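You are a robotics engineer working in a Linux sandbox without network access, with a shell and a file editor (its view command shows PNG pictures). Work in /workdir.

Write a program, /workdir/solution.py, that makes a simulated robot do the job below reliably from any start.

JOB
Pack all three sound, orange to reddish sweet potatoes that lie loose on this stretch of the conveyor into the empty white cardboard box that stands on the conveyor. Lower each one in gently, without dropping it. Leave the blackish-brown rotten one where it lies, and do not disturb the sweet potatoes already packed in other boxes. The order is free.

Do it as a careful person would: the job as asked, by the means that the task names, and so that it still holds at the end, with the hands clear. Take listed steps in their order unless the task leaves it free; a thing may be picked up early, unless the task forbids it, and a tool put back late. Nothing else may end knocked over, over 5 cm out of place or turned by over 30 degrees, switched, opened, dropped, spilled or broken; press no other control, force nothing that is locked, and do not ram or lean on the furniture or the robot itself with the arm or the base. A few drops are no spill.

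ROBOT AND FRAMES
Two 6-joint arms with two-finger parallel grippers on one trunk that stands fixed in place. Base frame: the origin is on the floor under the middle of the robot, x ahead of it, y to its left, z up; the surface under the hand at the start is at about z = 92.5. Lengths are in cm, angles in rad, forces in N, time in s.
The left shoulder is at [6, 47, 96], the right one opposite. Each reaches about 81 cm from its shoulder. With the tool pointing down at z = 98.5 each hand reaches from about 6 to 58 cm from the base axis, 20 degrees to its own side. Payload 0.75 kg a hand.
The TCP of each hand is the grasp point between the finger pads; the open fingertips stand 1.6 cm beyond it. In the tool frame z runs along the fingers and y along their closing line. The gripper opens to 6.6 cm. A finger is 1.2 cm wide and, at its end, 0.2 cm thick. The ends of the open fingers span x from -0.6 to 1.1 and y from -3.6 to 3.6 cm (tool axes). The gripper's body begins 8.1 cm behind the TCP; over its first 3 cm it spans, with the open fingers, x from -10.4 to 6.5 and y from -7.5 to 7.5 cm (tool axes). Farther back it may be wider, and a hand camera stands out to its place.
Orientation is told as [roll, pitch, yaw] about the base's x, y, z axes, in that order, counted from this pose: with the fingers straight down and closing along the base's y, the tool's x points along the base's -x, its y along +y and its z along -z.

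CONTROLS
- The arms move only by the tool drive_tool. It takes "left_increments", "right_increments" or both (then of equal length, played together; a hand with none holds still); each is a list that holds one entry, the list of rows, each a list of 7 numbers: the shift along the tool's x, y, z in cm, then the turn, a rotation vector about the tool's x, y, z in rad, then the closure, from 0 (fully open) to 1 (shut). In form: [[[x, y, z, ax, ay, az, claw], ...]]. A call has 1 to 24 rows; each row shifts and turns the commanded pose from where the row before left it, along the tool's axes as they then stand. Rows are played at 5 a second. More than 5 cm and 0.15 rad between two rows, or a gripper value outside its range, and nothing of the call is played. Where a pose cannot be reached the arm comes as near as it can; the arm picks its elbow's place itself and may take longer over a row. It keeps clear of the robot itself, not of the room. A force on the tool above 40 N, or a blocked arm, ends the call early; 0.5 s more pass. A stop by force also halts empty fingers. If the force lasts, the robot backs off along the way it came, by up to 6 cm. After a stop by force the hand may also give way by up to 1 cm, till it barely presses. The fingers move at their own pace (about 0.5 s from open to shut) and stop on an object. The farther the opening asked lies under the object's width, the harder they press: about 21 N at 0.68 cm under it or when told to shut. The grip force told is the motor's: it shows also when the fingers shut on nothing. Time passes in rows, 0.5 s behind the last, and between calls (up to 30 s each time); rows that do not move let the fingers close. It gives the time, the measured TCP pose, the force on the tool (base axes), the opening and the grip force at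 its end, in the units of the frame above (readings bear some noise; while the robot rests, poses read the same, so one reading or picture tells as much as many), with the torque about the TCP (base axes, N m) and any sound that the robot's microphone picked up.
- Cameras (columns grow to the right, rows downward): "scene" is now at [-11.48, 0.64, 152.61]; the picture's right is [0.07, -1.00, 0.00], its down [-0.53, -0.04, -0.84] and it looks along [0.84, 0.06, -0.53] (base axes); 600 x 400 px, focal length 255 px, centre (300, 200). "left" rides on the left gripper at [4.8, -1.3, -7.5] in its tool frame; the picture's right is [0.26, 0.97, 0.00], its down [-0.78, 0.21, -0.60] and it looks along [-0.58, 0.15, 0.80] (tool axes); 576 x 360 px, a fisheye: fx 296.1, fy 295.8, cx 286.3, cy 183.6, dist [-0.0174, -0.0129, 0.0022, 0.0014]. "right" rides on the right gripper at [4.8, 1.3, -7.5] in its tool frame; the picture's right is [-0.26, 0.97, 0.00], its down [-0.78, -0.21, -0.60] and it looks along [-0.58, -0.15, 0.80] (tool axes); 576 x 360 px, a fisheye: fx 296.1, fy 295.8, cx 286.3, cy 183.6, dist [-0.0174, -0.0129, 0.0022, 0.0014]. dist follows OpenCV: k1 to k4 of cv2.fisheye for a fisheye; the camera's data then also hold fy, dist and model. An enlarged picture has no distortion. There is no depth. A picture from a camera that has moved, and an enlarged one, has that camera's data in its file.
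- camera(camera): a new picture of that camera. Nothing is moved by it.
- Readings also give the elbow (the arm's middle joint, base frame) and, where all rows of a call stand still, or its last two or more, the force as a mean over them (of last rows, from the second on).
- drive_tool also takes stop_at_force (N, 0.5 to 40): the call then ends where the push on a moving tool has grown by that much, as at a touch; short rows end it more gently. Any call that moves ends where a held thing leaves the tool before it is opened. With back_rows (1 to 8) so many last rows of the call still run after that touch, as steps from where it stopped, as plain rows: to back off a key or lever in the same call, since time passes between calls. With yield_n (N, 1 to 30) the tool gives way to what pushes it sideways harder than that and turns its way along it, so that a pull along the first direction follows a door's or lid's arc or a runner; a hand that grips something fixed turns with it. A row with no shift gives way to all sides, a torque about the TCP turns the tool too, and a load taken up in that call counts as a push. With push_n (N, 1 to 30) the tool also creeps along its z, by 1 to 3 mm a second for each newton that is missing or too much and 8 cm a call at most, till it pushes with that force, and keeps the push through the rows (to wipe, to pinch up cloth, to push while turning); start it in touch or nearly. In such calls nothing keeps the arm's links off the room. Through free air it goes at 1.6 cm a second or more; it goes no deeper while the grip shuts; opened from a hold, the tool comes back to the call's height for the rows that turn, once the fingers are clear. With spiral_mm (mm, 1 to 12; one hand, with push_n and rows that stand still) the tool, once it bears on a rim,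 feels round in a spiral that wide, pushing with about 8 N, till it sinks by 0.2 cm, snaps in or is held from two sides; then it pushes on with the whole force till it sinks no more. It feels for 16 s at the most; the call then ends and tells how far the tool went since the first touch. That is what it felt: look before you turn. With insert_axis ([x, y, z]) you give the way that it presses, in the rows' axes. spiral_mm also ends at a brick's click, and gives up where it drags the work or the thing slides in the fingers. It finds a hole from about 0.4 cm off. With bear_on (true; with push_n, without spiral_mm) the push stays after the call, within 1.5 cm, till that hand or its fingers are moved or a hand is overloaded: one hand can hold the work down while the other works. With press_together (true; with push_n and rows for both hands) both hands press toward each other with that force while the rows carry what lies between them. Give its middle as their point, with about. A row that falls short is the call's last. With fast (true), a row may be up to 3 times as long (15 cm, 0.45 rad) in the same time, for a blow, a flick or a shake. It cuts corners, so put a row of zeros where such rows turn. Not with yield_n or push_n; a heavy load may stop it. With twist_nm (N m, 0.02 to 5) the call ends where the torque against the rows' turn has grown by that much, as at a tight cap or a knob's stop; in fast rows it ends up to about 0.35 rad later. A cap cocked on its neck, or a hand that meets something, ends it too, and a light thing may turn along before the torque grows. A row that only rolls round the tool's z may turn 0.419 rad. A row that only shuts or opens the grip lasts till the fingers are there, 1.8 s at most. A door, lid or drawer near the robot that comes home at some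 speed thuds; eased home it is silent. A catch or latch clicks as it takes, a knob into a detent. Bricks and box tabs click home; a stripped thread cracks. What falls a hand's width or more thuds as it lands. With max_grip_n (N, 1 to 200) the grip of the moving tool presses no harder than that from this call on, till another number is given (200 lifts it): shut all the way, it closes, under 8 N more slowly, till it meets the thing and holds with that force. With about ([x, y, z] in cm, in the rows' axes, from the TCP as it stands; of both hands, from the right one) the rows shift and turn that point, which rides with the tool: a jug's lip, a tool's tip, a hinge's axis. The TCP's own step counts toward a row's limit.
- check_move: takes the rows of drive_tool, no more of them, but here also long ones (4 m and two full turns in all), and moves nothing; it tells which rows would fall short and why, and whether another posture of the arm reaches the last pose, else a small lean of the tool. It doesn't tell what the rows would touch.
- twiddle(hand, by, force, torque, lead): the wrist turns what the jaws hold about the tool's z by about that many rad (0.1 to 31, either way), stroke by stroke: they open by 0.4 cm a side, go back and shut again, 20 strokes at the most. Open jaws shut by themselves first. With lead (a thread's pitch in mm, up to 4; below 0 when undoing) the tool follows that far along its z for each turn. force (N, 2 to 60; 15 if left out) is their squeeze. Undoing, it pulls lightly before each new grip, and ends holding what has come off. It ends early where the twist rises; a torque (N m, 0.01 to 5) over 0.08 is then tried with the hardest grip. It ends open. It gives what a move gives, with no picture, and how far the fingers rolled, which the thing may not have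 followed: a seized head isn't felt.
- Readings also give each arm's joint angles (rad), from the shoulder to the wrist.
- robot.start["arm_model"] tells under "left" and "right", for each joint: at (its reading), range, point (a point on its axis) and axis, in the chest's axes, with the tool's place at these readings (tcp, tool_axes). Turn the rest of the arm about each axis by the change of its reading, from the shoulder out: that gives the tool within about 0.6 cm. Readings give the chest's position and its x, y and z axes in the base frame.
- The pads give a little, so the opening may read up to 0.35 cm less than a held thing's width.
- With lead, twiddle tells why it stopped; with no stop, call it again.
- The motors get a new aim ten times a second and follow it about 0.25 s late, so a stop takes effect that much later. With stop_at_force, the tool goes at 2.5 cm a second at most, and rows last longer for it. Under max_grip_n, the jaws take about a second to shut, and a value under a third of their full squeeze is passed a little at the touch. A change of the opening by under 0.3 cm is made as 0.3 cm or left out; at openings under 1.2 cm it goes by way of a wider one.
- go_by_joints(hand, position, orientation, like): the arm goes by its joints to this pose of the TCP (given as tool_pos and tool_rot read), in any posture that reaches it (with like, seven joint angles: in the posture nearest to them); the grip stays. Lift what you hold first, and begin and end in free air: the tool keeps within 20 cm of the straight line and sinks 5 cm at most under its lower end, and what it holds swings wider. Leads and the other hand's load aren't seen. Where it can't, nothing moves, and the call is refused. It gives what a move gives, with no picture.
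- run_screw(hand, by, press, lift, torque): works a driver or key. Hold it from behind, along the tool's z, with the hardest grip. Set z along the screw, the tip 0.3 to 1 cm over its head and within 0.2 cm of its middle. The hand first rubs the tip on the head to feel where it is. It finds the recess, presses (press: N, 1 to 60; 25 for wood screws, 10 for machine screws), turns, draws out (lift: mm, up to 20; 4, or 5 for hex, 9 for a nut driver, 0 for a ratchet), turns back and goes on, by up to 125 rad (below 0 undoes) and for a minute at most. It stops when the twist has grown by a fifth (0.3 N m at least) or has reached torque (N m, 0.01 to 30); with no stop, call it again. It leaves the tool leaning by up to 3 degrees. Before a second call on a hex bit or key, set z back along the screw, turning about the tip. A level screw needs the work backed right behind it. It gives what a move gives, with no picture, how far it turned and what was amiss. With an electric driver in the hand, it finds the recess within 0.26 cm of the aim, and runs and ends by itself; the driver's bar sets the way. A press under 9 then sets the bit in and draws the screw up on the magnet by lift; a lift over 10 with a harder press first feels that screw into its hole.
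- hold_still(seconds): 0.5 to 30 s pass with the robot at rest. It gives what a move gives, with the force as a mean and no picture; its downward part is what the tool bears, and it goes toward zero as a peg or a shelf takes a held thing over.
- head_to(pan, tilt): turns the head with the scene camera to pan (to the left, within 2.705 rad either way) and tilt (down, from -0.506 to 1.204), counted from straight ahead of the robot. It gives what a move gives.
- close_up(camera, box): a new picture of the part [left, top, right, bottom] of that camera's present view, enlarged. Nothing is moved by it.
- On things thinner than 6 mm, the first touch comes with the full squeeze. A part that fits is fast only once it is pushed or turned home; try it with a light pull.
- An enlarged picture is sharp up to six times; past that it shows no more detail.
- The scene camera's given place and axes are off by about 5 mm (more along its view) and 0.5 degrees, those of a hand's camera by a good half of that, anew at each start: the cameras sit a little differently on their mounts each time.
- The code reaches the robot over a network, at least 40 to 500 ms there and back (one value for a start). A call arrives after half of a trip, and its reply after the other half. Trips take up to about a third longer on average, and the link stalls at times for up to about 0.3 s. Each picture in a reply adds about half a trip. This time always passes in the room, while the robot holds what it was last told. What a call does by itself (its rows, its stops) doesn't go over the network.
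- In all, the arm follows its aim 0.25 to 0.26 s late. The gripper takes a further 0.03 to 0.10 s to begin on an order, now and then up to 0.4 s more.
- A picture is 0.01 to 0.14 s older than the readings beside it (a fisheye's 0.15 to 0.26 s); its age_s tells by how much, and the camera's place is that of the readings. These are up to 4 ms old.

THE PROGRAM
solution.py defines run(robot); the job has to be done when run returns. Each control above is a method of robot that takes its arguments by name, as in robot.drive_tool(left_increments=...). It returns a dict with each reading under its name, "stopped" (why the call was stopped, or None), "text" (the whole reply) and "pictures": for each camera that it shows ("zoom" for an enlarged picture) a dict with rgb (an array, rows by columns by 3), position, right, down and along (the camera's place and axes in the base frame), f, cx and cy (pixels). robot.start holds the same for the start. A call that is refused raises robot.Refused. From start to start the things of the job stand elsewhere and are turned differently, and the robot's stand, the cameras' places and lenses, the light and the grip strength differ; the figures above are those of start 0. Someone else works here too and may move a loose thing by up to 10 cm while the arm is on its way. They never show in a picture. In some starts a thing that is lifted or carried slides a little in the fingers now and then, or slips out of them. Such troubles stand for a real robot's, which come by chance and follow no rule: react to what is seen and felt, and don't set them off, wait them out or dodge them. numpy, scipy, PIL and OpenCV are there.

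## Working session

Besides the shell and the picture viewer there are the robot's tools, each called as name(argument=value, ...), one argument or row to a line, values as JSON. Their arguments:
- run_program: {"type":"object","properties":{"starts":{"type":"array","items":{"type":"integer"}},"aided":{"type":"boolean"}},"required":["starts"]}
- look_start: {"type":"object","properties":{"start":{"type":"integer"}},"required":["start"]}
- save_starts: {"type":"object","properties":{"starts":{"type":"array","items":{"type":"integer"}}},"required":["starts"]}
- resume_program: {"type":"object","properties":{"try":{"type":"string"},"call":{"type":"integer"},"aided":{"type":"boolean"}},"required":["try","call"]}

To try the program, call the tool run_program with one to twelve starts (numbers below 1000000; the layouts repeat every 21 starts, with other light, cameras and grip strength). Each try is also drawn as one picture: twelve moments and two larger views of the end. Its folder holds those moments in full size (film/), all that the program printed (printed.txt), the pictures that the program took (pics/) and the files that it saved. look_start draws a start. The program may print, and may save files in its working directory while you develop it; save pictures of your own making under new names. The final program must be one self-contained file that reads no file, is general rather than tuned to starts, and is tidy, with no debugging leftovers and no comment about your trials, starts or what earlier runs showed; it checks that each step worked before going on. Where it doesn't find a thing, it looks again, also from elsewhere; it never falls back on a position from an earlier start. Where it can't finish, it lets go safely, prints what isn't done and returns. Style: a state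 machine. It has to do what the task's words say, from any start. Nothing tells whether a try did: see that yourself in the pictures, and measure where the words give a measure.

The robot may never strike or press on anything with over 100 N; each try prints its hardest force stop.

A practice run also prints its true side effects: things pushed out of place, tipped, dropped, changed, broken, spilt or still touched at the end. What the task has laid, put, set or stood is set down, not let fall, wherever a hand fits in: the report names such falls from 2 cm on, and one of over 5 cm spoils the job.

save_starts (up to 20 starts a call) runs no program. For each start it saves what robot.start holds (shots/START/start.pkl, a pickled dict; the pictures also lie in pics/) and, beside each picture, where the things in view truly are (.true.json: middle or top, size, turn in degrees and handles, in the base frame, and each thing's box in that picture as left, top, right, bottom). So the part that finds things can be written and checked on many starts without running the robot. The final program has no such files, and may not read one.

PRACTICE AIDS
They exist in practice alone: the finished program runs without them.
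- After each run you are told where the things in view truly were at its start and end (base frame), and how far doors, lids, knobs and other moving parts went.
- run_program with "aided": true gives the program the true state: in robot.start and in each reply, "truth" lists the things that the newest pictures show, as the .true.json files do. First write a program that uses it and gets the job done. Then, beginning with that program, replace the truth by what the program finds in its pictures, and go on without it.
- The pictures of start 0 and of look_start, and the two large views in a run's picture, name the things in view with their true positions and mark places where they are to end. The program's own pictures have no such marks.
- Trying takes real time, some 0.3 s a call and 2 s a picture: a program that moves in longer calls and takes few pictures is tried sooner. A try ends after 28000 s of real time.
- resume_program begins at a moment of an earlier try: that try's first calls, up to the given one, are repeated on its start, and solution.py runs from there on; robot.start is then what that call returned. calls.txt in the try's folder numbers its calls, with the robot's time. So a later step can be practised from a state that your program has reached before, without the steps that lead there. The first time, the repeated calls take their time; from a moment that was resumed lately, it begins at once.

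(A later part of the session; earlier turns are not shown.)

View /workdir/pics/a.png

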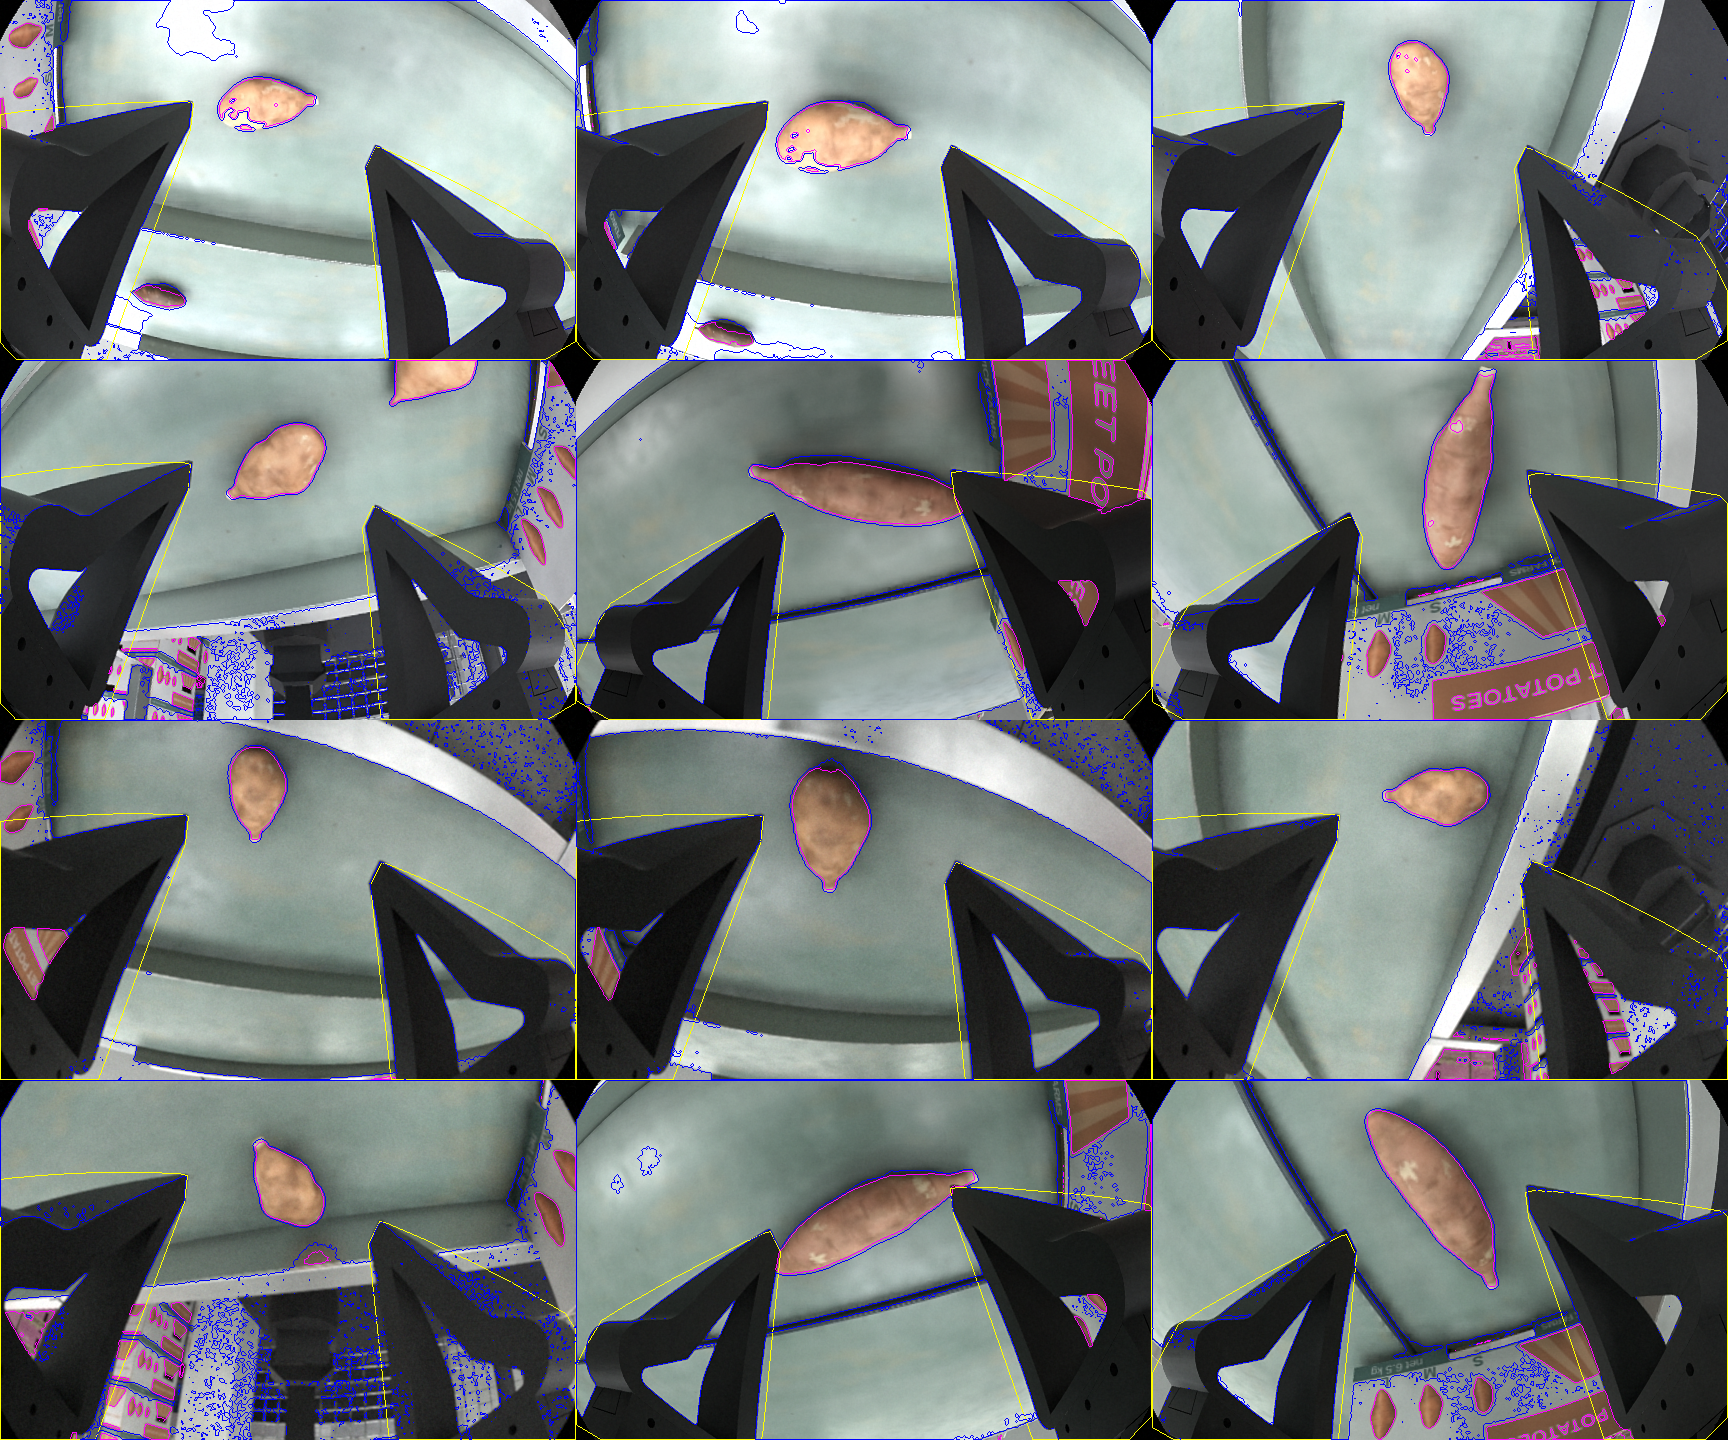

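```bash
cd /workdir/dev; ls -la; cat p1_head.py p2_vision.py
```

```text
total 136
drwxr-xr-x 2 agent agent  4096 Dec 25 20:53 .
drwxr-xr-x 7 agent agent  4096 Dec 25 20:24 ..
-rw-r--r-- 1 agent agent  1785 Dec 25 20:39 col.py
-rw-r--r-- 1 agent agent 35023 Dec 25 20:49 core.py
-rw-r--r-- 1 agent agent  1197 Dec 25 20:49 dev_log.py
-rw-r--r-- 1 agent agent  1036 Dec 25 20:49 exp1.py
-rw-r--r-- 1 agent agent  1430 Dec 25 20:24 g.py
-rw-r--r-- 1 agent agent  1953 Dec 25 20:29 grip.py
-rw-r--r-- 1 agent agent  1446 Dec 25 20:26 lib0.py
-rw-r--r-- 1 agent agent  1281 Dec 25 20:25 ov.py
-rw-r--r-- 1 agent agent  4890 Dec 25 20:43 p1_head.py
-rw-r--r-- 1 agent agent  7755 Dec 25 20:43 p2_vision.py
-rw-r--r-- 1 agent agent 15579 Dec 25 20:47 p3_plan.py
-rw-r--r-- 1 agent agent  6799 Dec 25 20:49 p4_arm.py
-rw-r--r-- 1 agent agent    34 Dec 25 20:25 prof.py
-rw-r--r-- 1 agent agent   875 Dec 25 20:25 rect.py
-rw-r--r-- 1 agent agent   976 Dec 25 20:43 t1.py
-rw-r--r-- 1 agent agent  2228 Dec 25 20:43 t2.py
-rw-r--r-- 1 agent agent  1925 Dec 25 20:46 t3.py
-rw-r--r-- 1 agent agent  1395 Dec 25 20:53 t4.py
"""Pack the three sound sweet potatoes from the conveyor into the empty box.

The scene camera finds the conveyor, the box and the potatoes.  The camera of
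the picking hand then guides the fingers onto each potato.  Grasps, places in
the box and the ways between them are chosen against a model of the gripper and
of what stands round it.  Lengths are in cm, angles in rad, in the base frame.
"""
import itertools
from dataclasses import dataclass, replace

import cv2
import numpy as np
from scipy import ndimage
from scipy.optimize import least_squares, minimize
from scipy.spatial.transform import Rotation

POTATO_COUNT = 3
SIDES = {"left": 1.0, "right": -1.0}

# The conveyor runs along y.  Its parts are placed from the inner face of the near rail.
BELT_Z = 92.5
BELT_WIDTH = 68.0
STRETCH = 66.0
RAIL_HEIGHT, RAIL_WIDTH = 5.5, 3.0
CORD_OFFSET, CORD_RADIUS = 23.7, 0.55
DIVIDER_OFFSET, DIVIDER_HEIGHT = 29.7, 4.3

# The box: half sizes, wall height, and the slope at which it rides on the cord.
BOX_HALF = np.array([15.0, 20.0])
BOX_INNER = np.array([13.6, 19.3])
BOX_HEIGHT, BOX_TAB, BOX_POST, BOX_FLOOR, BOX_SLOPE = 13.0, 1.3, 3.5, 0.5, 0.047

# The gripper, in its tool frame.
FULL_OPENING = 6.6
TIP_REACH = 1.6
TOOL_DOWN = np.diag([-1.0, 1.0, -1.0])
UP = np.array([0.0, 0.0, 1.0])

# A potato's height over its width.
FLATNESS = 0.84


def turn(vectors):
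    """Rotation matrices from rotation vectors."""
    return Rotation.from_rotvec(vectors).as_matrix()


def turn_between(start, end):
    """Rotation vector, in the axes of start, that leads from start to end."""
    return Rotation.from_matrix(start.T @ end).as_rotvec()


def heading(yaw):
    return np.stack([np.cos(yaw), np.sin(yaw), np.zeros_like(yaw)], -1)


def grid(*axes):
    """All combinations of the values on the axes, one to a row."""
    return np.stack(np.meshgrid(*axes, indexing="ij"), -1).reshape(-1, len(axes)).astype(float)


def span(low, high, step):
    return np.linspace(low, high, int(np.ceil((high - low) / step - 1e-9)) + 1)


# ---------------------------------------------------------------- things


@dataclass
class Potato:
    centre: np.ndarray
    yaw: float
    length: float
    width: float
    shade: float = 0.0
    whole: bool = True

    @property
    def axis(self):
        return heading(self.yaw)

    def distance(self, points):
        offset = points - self.centre
        reach = max(self.length - self.width, 0.0) / 2
        along = np.clip(offset @ self.axis, -reach, reach)
        return np.linalg.norm(offset - along[..., None] * self.axis, axis=-1) - self.width / 2


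@dataclass
class Box:
    x: float
    y: float
    yaw: float

    @property
    def frame(self):
        """Origin (the middle of the underside) and axes."""
        origin = np.array([self.x, self.y, BELT_Z + BOX_SLOPE * BOX_HALF[0]])
        return origin, turn([0.0, -BOX_SLOPE, 0.0]) @ turn([0.0, 0.0, self.yaw])

    def local(self, points):
        origin, axes = self.frame
        return (points - origin) @ axes

    def world(self, points):
        origin, axes = self.frame
        return points @ axes.T + origin

    def contains(self, points):
        return np.all(np.abs(self.local(points)[..., :2]) < BOX_HALF, axis=-1)

    def floor_z(self, points):
        return points[..., 2] - self.local(points)[..., 2] + BOX_FLOOR

    def wall_distance(self, points):
        local = self.local(points)
        a, b = np.abs(local[..., 0]), np.abs(local[..., 1])
        outside = np.hypot(np.maximum(a - BOX_HALF[0], 0), np.maximum(b - BOX_HALF[1], 0))
        to_post = (BOX_INNER.sum() - BOX_POST - a - b) / np.sqrt(2)
        inside = np.minimum(np.minimum(BOX_INNER[0] - a, BOX_INNER[1] - b), to_post)
        above = local[..., 2] - BOX_HEIGHT - BOX_TAB * (a < 7.0)
        return np.hypot(np.maximum(outside, inside), np.maximum(above, 0))

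    def hides(self, eye, points, grow):
        """Whether the box, grown by so much, stands between the eye and each point."""
        start = self.local(eye)
        way = self.local(points) - start
        way = np.where(np.abs(way) < 1e-9, 1e-9, way)
        low = (np.append(-BOX_HALF - grow, -2.0) - start) / way
        high = (np.append(BOX_HALF + grow, BOX_HEIGHT + grow) - start) / way
        enter, leave = np.minimum(low, high).max(-1), np.maximum(low, high).min(-1)
        return (enter < leave) & (enter < 1) & (leave > 0)

    def shows(self, eye, points, shrink):
        """Whether each point is seen through the open top, so far from the rim."""
        start, local = self.local(eye), self.local(points)
        share = (start[2] - BOX_HEIGHT) / (start[2] - local[..., 2:])
        at_rim = np.abs(start + np.maximum(share, 0) * (local - start))[..., :2]
        clear = np.all(at_rim < BOX_INNER - shrink, -1) & (at_rim.sum(-1) < BOX_INNER.sum() - BOX_POST - shrink)
        return clear & self.contains(points)


# ---------------------------------------------------------------- vision


class View:
    """A picture with its camera.  Tones are log(R/G), log(B/G) and log(G)."""

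    def __init__(self, picture):
        self.eye = np.array(picture["position"], float)
        self.axes = np.array([picture[k] for k in ("right", "down", "along")], float).T
        self.focal = np.array([picture["f"], picture.get("fy", picture["f"])], float)
        self.middle = np.array([picture["cx"], picture["cy"]], float) - 0.5
        self.dist = picture["dist"] if picture.get("model") == "fisheye" else None
        logs = np.log(cv2.GaussianBlur(np.asarray(picture["rgb"], np.float32), (0, 0), 0.8) + 4.0)
        self.tones = np.dstack([logs[..., 0] - logs[..., 1], logs[..., 2] - logs[..., 1], logs[..., 1]])
        self.covered = np.zeros(logs.shape[:2], np.float32)

    def pixels(self, points):
        seen = (points - self.eye) @ self.axes
        off_axis = np.linalg.norm(seen[..., :2], axis=-1) + 1e-9
        angle = np.arctan2(off_axis, seen[..., 2])
        if self.dist is None:
            radius = np.tan(np.minimum(angle, 1.5))
        else:
            angle = np.minimum(angle, 1.5)
            radius = angle * (1 + sum(k * angle ** (2 * i + 2) for i, k in enumerate(self.dist)))
        return self.middle + self.focal * seen[..., :2] * (radius / off_axis)[..., None]

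    def sample(self, image, points):
        """The image's values at these points; NaN where they are out of view."""
        pixels = self.pixels(points)
        return ndimage.map_coordinates(image, [pixels[..., 1], pixels[..., 0]], order=1, cval=np.nan)

    def tones_at(self, points):
        tones = np.stack([self.sample(self.tones[..., i], points) for i in range(3)], -1)
        tones[self.sample(self.covered, points) > 0] = np.nan
        return tones

    def belt_tone(self):
        """The belt's colour: that of the greener part of what is lit at its level."""
        ground = grid(span(30, 95, 1.5), span(-STRETCH, STRETCH, 1.5), [BELT_Z])
        tones = self.tones_at(ground)
        tones = tones[np.isfinite(tones[:, 0])]
        tones = tones[tones[:, 2] > np.percentile(tones[:, 2], 80) - 0.6]
        return np.median(tones[tones[:, 0] < np.percentile(tones[:, 0], 10) + 0.06], axis=0)

    def balance(self, tone):
        """Count all tones from the belt's, which removes the colour cast."""
        self.tones = self.tones - tone.astype(np.float32)
        red, blue, light = self.tones.transpose(2, 0, 1)
        off_green = np.maximum(red + 0.5 * blue, red - 0.08)
        self.green = np.clip((0.11 - off_green) / 0.09, 0, 1) * (light > -1.1)
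        return self


def orangeness(tones):
    return tones[..., 0] - 0.7 * tones[..., 1]


def edge_contrast(view, image, bright, dark):
    """Mean step of the image from the dark points to the bright ones, along the last list."""
    return np.nan_to_num(view.sample(image, bright) - view.sample(image, dark)).mean(-1)


def find_rail(view, side):
    """x of the near rail's inner edge, where the belt's green ends, on one side; or None."""
    xs = span(15.0, 55.0, 0.1)
    edge = grid(xs, side * span(24.0, 56.0, 1.0), [BELT_Z + RAIL_HEIGHT]).reshape(len(xs), -1, 3)
    score = np.mean([edge_contrast(view, view.green, edge + [d, 0, 0], edge - [d, 0, 0])
                     for d in (0.3, 0.7, 1.5, 2.5)], axis=0)
    return float(xs[score.argmax()]) if score.max() > 0.3 else None


def find_box(view, guess=None):
    """Fit the box's outline against the belt; None if nothing like it is in view."""
    short, long = BOX_HALF
    outline = [(x, s * long, BOX_HEIGHT, 0, s, 0) for s in (1, -1) for x in (*span(-14, -7, 1), *span(7, 14, 1))]
    outline += [(short, s * y, BOX_HEIGHT, 0.7, 0, 0.5) for s in (1, -1) for y in span(8, 19, 1)]
    outline += [(-short, s * long, z, 0, s, 0) for s in (1, -1) for z in span(7, 12.5, 0.7)]
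    points, normals = np.hsplit(np.array(outline, float), 2)

    def score(poses, gaps):
        spins = turn([0.0, -BOX_SLOPE, 0.0]) @ turn(poses[:, 2:] * UP)
        origins = np.c_[poses[:, :2], np.full(len(poses), BELT_Z + BOX_SLOPE * short)]
        edge = points @ spins.transpose(0, 2, 1) + origins[:, None]
        out = normals @ spins.transpose(0, 2, 1)
        return np.mean([edge_contrast(view, view.green, edge + g * out, edge - g * out) for g in gaps], axis=0)

    near = (guess.x, guess.y, 14.0) if guess else (52.0, 0.0, 26.0)
    poses = grid(span(near[0] - 16, near[0] + 16, 2), span(near[1] - near[2], near[1] + near[2], 2),
                 span(-0.6, 0.6, 0.1))
    best = poses[score(poses, (1.5, 3.0)).argmax()]
    for gaps, size in (((0.7, 1.5), 1.0), ((0.25, 0.5, 0.8), 0.3)):
        simplex = best + np.vstack([np.zeros(3), np.diag([size, size, size / 20])])
        fit = minimize(lambda pose: -score(pose[None], gaps)[0], best, method="Nelder-Mead",
                       options={"initial_simplex": simplex, "xatol": 0.01, "fatol": 1e-3})
        best = fit.x
    return Box(*best) if -fit.fun > 0.3 else None


def find_potatoes(view, region, level, cell, allowed):
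    """Potatoes in a region (x0, x1, y0, y1), from a top view on the plane of their middles.

    allowed(points) tells where on that plane a potato can be seen at all.
    """
    xs, ys = np.arange(region[0], region[1], cell), np.arange(region[2], region[3], cell)
    points = grid(xs, ys, [level]).reshape(len(xs), len(ys), 3)
    tones = view.tones_at(points)
    visible = np.isfinite(tones[..., 0]) & allowed(points)
    tones = np.nan_to_num(tones)
    mask = visible & (orangeness(tones) > 0.24) & (tones[..., 0] > 0.16) & (tones[..., 2] > -1.5)
    mask = ndimage.binary_fill_holes(mask)
    depth = ndimage.distance_transform_edt(mask) * cell
    bodies, count = ndimage.label(ndimage.distance_transform_edt(depth < 0.55) * cell <= 0.55)
    blind = ndimage.distance_transform_edt(np.pad(visible, 1))[1:-1, 1:-1] * cell < 0.3 + cell
    found = []
    for label in range(1, count + 1 if (depth >= 0.55).any() else 0):
        for body in split_touching(bodies == label, depth, cell):
            if body.sum() * cell ** 2 >= 3.0:
                potato = measure_potato(points[body], view.eye)
                around = visible & ~mask & (ndimage.distance_transform_edt(~body) * cell < 5.0)
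                ground = np.median(tones[around, 2]) if around.any() else 0.0
                potato.shade = float(np.percentile(tones[body, 2] + tones[body, 0], 60) - ground)
                potato.whole = (body & blind).sum() * cell ** 2 < 0.3
                found.append(potato)
    return found


def split_touching(body, depth, cell):
    """Part a blob at its waists into one piece for each thick core."""
    cores, count = ndimage.label(body & (depth > 1.3))
    kept = [i for i in range(1, count + 1) if (cores == i).sum() * cell ** 2 > 1.5]
    if len(kept) < 2:
        return [body]
    nearest = ndimage.distance_transform_edt(~np.isin(cores, kept), return_distances=False, return_indices=True)
    return [body & (cores[tuple(nearest)] == i) for i in kept]


def measure_potato(points, eye):
    """The lying ellipsoid whose shadow, as cast from the eye, has these points' moments."""
    centre = points.mean(0)
    slant = (centre - eye)[:2] / (centre - eye)[2]
    spread = 4 * np.cov(points[:, :2].T)
    half_height = 1.8
    for _ in range(3):
        squares, directions = np.linalg.eigh(spread - half_height ** 2 * np.outer(slant, slant))
        half_width, half_length = np.sqrt(np.maximum(squares, 1.0))
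        half_height = (half_height + np.clip(FLATNESS * half_width, 1.4, 2.2)) / 2
    yaw = float(np.arctan2(directions[1, 1], directions[0, 1]))
    return Potato(centre, yaw, 2 * float(half_length), 2 * float(half_width))
```

```bash
cd /workdir/dev; cat p3_plan.py
```

```text
# ---------------------------------------------------------------- planning


class Linkage:
    """One arm's kinematics, elbow up.

    Its angles are the swing, the upper arm's and the forearm's lean from the
    vertical, and the three angles of the wrist.
    """

    def __init__(self, start, hand):
        model = start["arm_model"][hand]
        chain = np.array([model["point"][1], model["point"][3], model["point"][5], model["tcp"]], float)
        self.shoulder = np.array(start["chest position"]) + chain[0] @ np.array(start["chest axes"])
        self.upper, self.fore, self.tool = np.linalg.norm(np.diff(chain, axis=0), axis=1)
        self.bend_limit = model["range"][5][1] - 0.1
        self.roll_limit = model["range"][6][1] - 0.15

    def angles(self, positions, rotations):
        wrist = positions - self.tool * rotations[..., 2] - self.shoulder
        reach = np.linalg.norm(wrist, axis=-1)
        swing = np.arctan2(wrist[..., 1], wrist[..., 0])
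        lean = np.arccos(wrist[..., 2] / reach)

        def corner(near, far):
            return np.arccos(np.clip((near ** 2 + reach ** 2 - far ** 2) / (2 * near * reach), -1, 1))

        upper, fore = lean - corner(self.upper, self.fore), lean + corner(self.fore, self.upper)
        rest = np.swapaxes(self.forearm_axes(swing, fore), -1, -2) @ rotations
        return np.stack([swing, upper, fore, np.arctan2(rest[..., 1, 2], rest[..., 0, 2]),
                         np.arccos(np.clip(rest[..., 2, 2], -1, 1)),
                         np.arctan2(rest[..., 2, 1], -rest[..., 2, 0])], -1)

    def allows(self, angles, spare=0.0):
        """Whether the arm can stand so, with some rad to spare."""
        return ((angles[..., 2] - angles[..., 1] > 0.3 + 2 * spare)
                & (angles[..., 4] > 0.3) & (angles[..., 4] < self.bend_limit - spare)
                & (np.abs(angles[..., 3]) < 1.6) & (np.abs(angles[..., 5]) < self.roll_limit - spare))

    def forearm_axes(self, swing, fore):
        return euler("ZY", np.stack([swing, fore], -1))

    def pose(self, angles):
        forearm = self.forearm_axes(angles[..., 0], angles[..., 2])
        rotations = forearm @ euler("ZYZ", angles[..., 3:])
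        upper = self.forearm_axes(angles[..., 0], angles[..., 1])[..., 2]
        positions = self.shoulder + self.upper * upper + self.fore * forearm[..., 2] + self.tool * rotations[..., 2]
        return positions, rotations

    def raised(self, angles, lift):
        """The same posture, swung up about the shoulder."""
        return angles - np.asarray(lift)[..., None] * np.array([0, 1, 1, 0, 0, 0])

    def outward_lean(self, positions, lean):
        """Rotations that point a hanging tool away from the shoulder."""
        out = (positions - self.shoulder) * [1, 1, 0]
        return turn(np.cross(out / np.linalg.norm(out, axis=-1, keepdims=True), UP) * np.asarray(lean)[..., None])


def euler(order, angles):
    """Rotations made of turns about the named axes, each carried along by those before it."""
    flat = np.eye(3)
    for name, angle in zip(order, angles.reshape(-1, len(order)).T):
        flat = flat @ turn(np.outer(angle, np.eye(3)["XYZ".index(name)]))
    return flat.reshape(angles.shape[:-1] + (3, 3))


def finger_points():
    """Points on one shut finger's surface, the four of its tip first."""
    points = []
    for back in (*span(0.0, 6.0, 0.75), 7.0, 8.8):
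        flare = min(back, 6.0)
        points += itertools.product((-0.25 - 0.37 * flare, 0.75 + 0.33 * flare),
                                    (0.08 * flare, 0.3 + 0.38 * flare), (TIP_REACH - back,))
    return np.array(points)


FINGER = finger_points()
BODY = np.vstack([
    grid([-1.9, 1.9], span(-7.5, 7.5, 1.5), [-7.3, -9.6]),
    grid([3.2, 4.8, 6.5], [-2.6, 0.0, 2.6], [-7.3]),
    [(x, y, z) for x, z in ((-3.3, -8.4), (-4.8, -11.6), (-6.4, -11.4), (-8.3, -10.5), (-10.3, -9.6), (-11.3, -11.7))
     for y in (-2.2, 0.0, 2.2)],
    [(3.8 * np.cos(a), 3.8 * np.sin(a), z) for a in span(0, 5.5, 0.8) for z in (-14.0, -17.0, -20.0, -23.0)],
])


def both_fingers(opening, points=FINGER):
    """Tool-frame points of the two fingers at one opening, or at each of several."""
    one = points + np.asarray(opening)[..., None, None] / 2 * np.array([0.0, 1.0, 0.0])
    return np.concatenate([one, one * [1, -1, 1]], axis=-2)


def placed(points, positions, rotations):
    """Tool-frame points in the base frame, for each pose."""
    return points @ np.swapaxes(rotations, -1, -2) + positions[..., None, :]


@dataclass
class Load:
    """A potato in the fingers, in the tool frame."""

    centre: np.ndarray
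    axis: np.ndarray
    length: float
    width: float

    @property
    def points(self):
        along = np.linspace(-1, 1, 9)[:, None, None]
        side = np.array([0.0, 1.0, 0.0])
        under = np.cross(self.axis, side)
        ring = np.array([side, -side, under, -under]) * self.width / 2 * np.sqrt(1 - along ** 2)
        return (self.centre + along * self.axis * (self.length / 2 + 0.7) + ring).reshape(-1, 3)


@dataclass
class Room:
    """What the hand has to keep off."""

    rail: float
    box: Box
    potatoes: list

    def ground_z(self, points):
        on_cord = np.abs(points[..., 0] - self.rail - CORD_OFFSET) < CORD_RADIUS + 0.35
        return np.where(self.box.contains(points), self.box.floor_z(points), BELT_Z + 2 * CORD_RADIUS * on_cord)

    def clearance(self, points):
        """Least distance from anything but the ground, along the last list of points."""
        x, y, z = np.moveaxis(points, -1, 0)
        gaps = [self.box.wall_distance(points) - 1.0,
                corner_distance(np.abs(x - self.rail + RAIL_WIDTH / 2) - RAIL_WIDTH / 2, z - BELT_Z - RAIL_HEIGHT)]
        divider = corner_distance(np.abs(x - self.rail - DIVIDER_OFFSET) - 0.5, z - BELT_Z - DIVIDER_HEIGHT)
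        gaps.append(np.where(y > self.box.y + BOX_HALF[1], divider, np.inf))
        gaps += [potato.distance(points) - 0.2 for potato in self.potatoes]
        return np.min(gaps, axis=(0, -1))

    def hand_clearance(self, linkage, angles, carried):
        """Clearance of forearm, gripper and the carried tool-frame points in each posture."""
        positions, rotations = linkage.pose(angles)
        body = placed(BODY, positions, rotations)
        forearm = linkage.forearm_axes(angles[..., 0], angles[..., 2])
        link = placed(grid([3.0], [-2.0, 2.0], span(-20.0, -4.0, 2.0)),
                      positions - linkage.tool * rotations[..., 2], forearm)
        gap = self.clearance(np.concatenate([body, link, placed(carried, positions, rotations)], axis=-2))
        return np.minimum(gap, body[..., 2].min(-1) - BELT_Z - 2.5)


def corner_distance(beside, above):
    """Signed distance from a block, given the offsets from its side and its top."""
    inside = np.minimum(np.maximum(beside, above), 0)
    return np.hypot(np.maximum(beside, 0), np.maximum(above, 0)) + inside


def lack(value, wanted, scale):
    """A cost that grows as a value falls short of what is wanted."""
    return (np.maximum(wanted - value, 0) / scale) ** 2


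def cheapest(costs, further_costs):
    """Index and total of the best candidate; the further costs are worked out only as needed."""
    order = [i for i in np.argsort(costs) if np.isfinite(costs[i])]
    best, least = None, np.inf
    for first in range(0, len(order), 100):
        chunk = np.array(order[first:first + 100])
        if costs[chunk[0]] >= least:
            break
        totals = costs[chunk] + further_costs(chunk)
        if totals.min() < least:
            best, least = chunk[totals.argmin()], float(totals.min())
    return best, least


@dataclass
class Grasp:
    position: np.ndarray
    rotation: np.ndarray
    opening: float
    sink: float
    depth: float
    load: Load
    cost: float


PAD = np.array([0.25, 0.0, 0.0])
TIP_GAP = 0.25
APPROACH = 8.0


def plan_grasp(linkage, room, potato, like=None):
    """The best way to take a potato across its waist; None if there is none.

    With like, the tool's rotation is kept near that one.
    """
    flip, skew, pitch, roll, jaws = grid([0, np.pi], span(-0.4, 0.4, 0.2), span(-0.7, 0.7, 0.14),
                                         span(-0.6, 0.6, 0.075), range(4)).T
    rotations = euler("ZXZY", np.stack([potato.yaw + flip, roll, skew, pitch], -1)) @ TOOL_DOWN
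    needed = potato.width / np.cos(skew) + np.abs(np.tan(skew))
    free = np.maximum(FULL_OPENING - needed, 0.2)
    narrow = np.minimum(free / 2, 0.45)
    gap_plus = np.choose(jaws.astype(int), [free / 2, narrow, narrow, np.minimum(free - narrow, 1.0)])
    gap_minus = np.choose(jaws.astype(int), [free / 2, narrow, np.minimum(free - narrow, 1.0), narrow])
    opening = np.minimum(needed + gap_plus + gap_minus, FULL_OPENING)
    level = potato.centre - rotations @ PAD + rotations[..., 1] * ((gap_plus - gap_minus) / 2)[:, None]

    def standoff(width):
        """How far back along the tool its tips come to stand just over the ground."""
        tips = placed(both_fingers(width, FINGER[:4]), level, rotations)
        steps = span(0.0, 2.0, 0.1)[:, None, None, None]
        tips = tips - steps * rotations[:, None, :, 2]
        clear = (tips[..., 2] - room.ground_z(tips)).min(-1) >= TIP_GAP
        return np.where(clear.any(0), steps.ravel()[clear.argmax(0)], np.inf)

    back_shut = standoff(np.minimum(needed + 0.3, opening))
    back_open = np.minimum(np.maximum(standoff(opening), back_shut), 3.0)
    back_shut = np.minimum(back_shut, back_open)
    depth = (TIP_REACH - back_shut) * np.cos(pitch)
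    positions = level - back_open[:, None] * rotations[..., 2]
    way = positions - span(0.0, APPROACH, 2.0)[:, None, None] * rotations[..., 2]
    angles = linkage.angles(way, np.broadcast_to(rotations, way.shape + (3,)))
    costs = ((roll / 0.5) ** 2 + (pitch / 0.5) ** 2 + (skew / 0.25) ** 2 + lack(depth, 1.3, 0.5)
             + lack(TIP_REACH - back_open, 0.5, 0.4) + 0.6 * lack(gap_plus, 1.0, 0.6) + 0.6 * lack(gap_minus, 1.0, 0.6)
             + 0.1 * np.abs(angles[0, :, 5]))
    if like is not None:
        costs += 0.6 * Rotation.from_matrix(like.T @ rotations).magnitude()
    costs[~linkage.allows(angles, 0.06 if like is None else 0.02).all(0) | (depth < 0.1)] = np.inf

    def crowding(chunk):
        gap = room.hand_clearance(linkage, angles[:, chunk], both_fingers(opening[chunk])).min(0)
        return np.where(gap > -0.7, lack(gap, 0.9, 0.45), np.inf)

    best, cost = cheapest(costs, crowding)
    if best is None:
        return None
    axis = rotations[best].T @ potato.axis * [1, 0, 1]
    load = Load(PAD + back_shut[best] * UP, axis / np.linalg.norm(axis), potato.length, potato.width)
    return Grasp(positions[best], rotations[best], float(opening[best]), float(back_open[best] - back_shut[best]),
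                 float(depth[best]), load, cost)


@dataclass
class Place:
    angles: np.ndarray
    lift: float
    cost: float


def release_opening(load):
    return min(load.width + 1.2, FULL_OPENING)


def plan_place(linkage, room, load, spots, spot_costs):
    """The best posture for laying the load down on one of the spots, reached by an arc from above."""
    spot, yaw, lean = grid(range(len(spots)), span(-np.pi, np.pi, np.pi / 12)[1:], span(-0.3, 0.7, 0.1)).T
    centres = spots[spot.astype(int)]
    rotations = linkage.outward_lean(centres, lean) @ turn(yaw[:, None] * UP) @ TOOL_DOWN
    half_height = FLATNESS * load.width / 2
    slope = (rotations @ load.axis)[:, 2]
    underside = np.hypot(0.45 * load.length * slope, half_height * np.sqrt(1 - slope ** 2))
    tips = (both_fingers(release_opening(load), FINGER[:4]) - load.centre) @ rotations.transpose(0, 2, 1)
    height = np.maximum(underside, -tips[..., 2].min(-1))
    centres[:, 2] = room.ground_z(centres) + height
    angles = linkage.angles(centres - rotations @ load.centre, rotations)
    costs = (spot_costs[spot.astype(int)] + ((height - half_height) / 0.45) ** 2 + (lean / 0.6) ** 2
             + (rotations[:, 2, 1] / 0.35) ** 2 + 0.1 * np.abs(angles[:, 5]))
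    costs[~linkage.allows(angles, 0.05)] = np.inf
    carried = np.vstack([both_fingers(release_opening(load)), load.points])
    radius = np.linalg.norm(centres - linkage.shoulder, axis=-1)
    lifts = (BOX_HEIGHT + 6.0) / radius

    def crowding(chunk):
        arc = linkage.raised(angles[chunk], np.array([0, 0.08, 0.17, 0.27, 0.4, 0.55, 0.7])[:, None] * lifts[chunk])
        gap = room.hand_clearance(linkage, arc, carried).min(0)
        return np.where(gap > 0.0, lack(gap, 1.8, 0.6), np.inf)

    best, cost = cheapest(costs, crowding)
    return None if best is None else Place(angles[best], float(lifts[best]), cost)


def plan_packing(linkage, room, load):
    """A place on the box's floor, well away from its walls and the potatoes in it."""
    spots = room.box.world(grid(span(-8.0, 6.0, 1.5), span(-13.5, 13.5, 1.5), [2.0]))
    spots = spots[np.linalg.norm(spots - linkage.shoulder, axis=-1) < linkage.upper + linkage.fore + 12.0]
    if len(spots) == 0:
        return None
    gaps = np.array([room.clearance(spot[None]) for spot in spots])
    costs = np.where(gaps > load.width / 2, lack(gaps, load.width / 2 + 4.0, 3.0), np.inf)
    return plan_place(linkage, room, load, spots, costs)


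def plan_look(linkage, room, target, rotation, distance):
    """A free posture, turned much like rotation, from which the hand's camera sees the target."""
    lean, nearer, aside = grid(span(-0.5, 0.7, 0.1), [0.0, 2.0, 4.0, -3.0], [3.5, 1.0]).T
    rotations = linkage.outward_lean(target, lean) @ rotation
    offsets = np.c_[aside, np.zeros_like(lean), nearer - distance]
    positions = target + (rotations @ offsets[..., None])[..., 0]
    angles = linkage.angles(positions, rotations)
    costs = (lean / 0.2) ** 2 + (nearer / 3.0) ** 2 + lack(aside, 3.5, 3.0)
    costs[~linkage.allows(angles)] = np.inf
    eyes = positions + rotations @ np.array([4.8, 0.0, -7.5])
    ring = target + 4.5 * heading(span(0.0, 5.5, 0.8))

    def hindrance(chunk):
        gap = room.hand_clearance(linkage, angles[chunk], both_fingers(FULL_OPENING))
        if room.box.contains(target):
            hidden = [1 - room.box.shows(eye, ring, 0.0).mean() for eye in eyes[chunk]]
        else:
            hidden = [room.box.hides(eye, ring, 0.0).mean() for eye in eyes[chunk]]
        return np.where(gap > 0.5, lack(gap, 2.0, 1.0) + 6.0 * np.array(hidden), np.inf)

    best, _ = cheapest(costs, hindrance)
    return None if best is None else angles[best]


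def plan_way(linkage, room, start, end, carried):
    """Postures from start to end, arched as high as it takes to keep clear."""
    share = np.linspace(0, 1, 60)
    best, least = None, np.inf
    for lift, haste in itertools.product((0.0, 0.05, 0.1, 0.17, 0.25, 0.35, 0.5), (1.0, 0.4, 2.5)):
        rise = np.sin(np.pi * share)
        progress = (share ** haste if haste >= 1 else 1 - (1 - share) ** (1 / haste))[:, None]
        way = linkage.raised(start + progress * (end - start), lift * rise)
        gaps = room.hand_clearance(linkage, way, carried)
        positions = linkage.pose(way)[0]
        wanted = np.minimum(2.5, np.minimum(gaps[0] + 0.3 * np.linalg.norm(positions - positions[0], axis=1),
                                            gaps[-1] + 0.3 * np.linalg.norm(positions - positions[-1], axis=1)))
        cost = 3.0 * lift + 0.1 * (haste != 1.0) + lack(gaps - wanted, 0.0, 0.5).max()
        if cost < least:
            best, least = way, cost
        if least <= 3.0 * lift + 0.05:
            break
    return best if least < 12.0 else None
```

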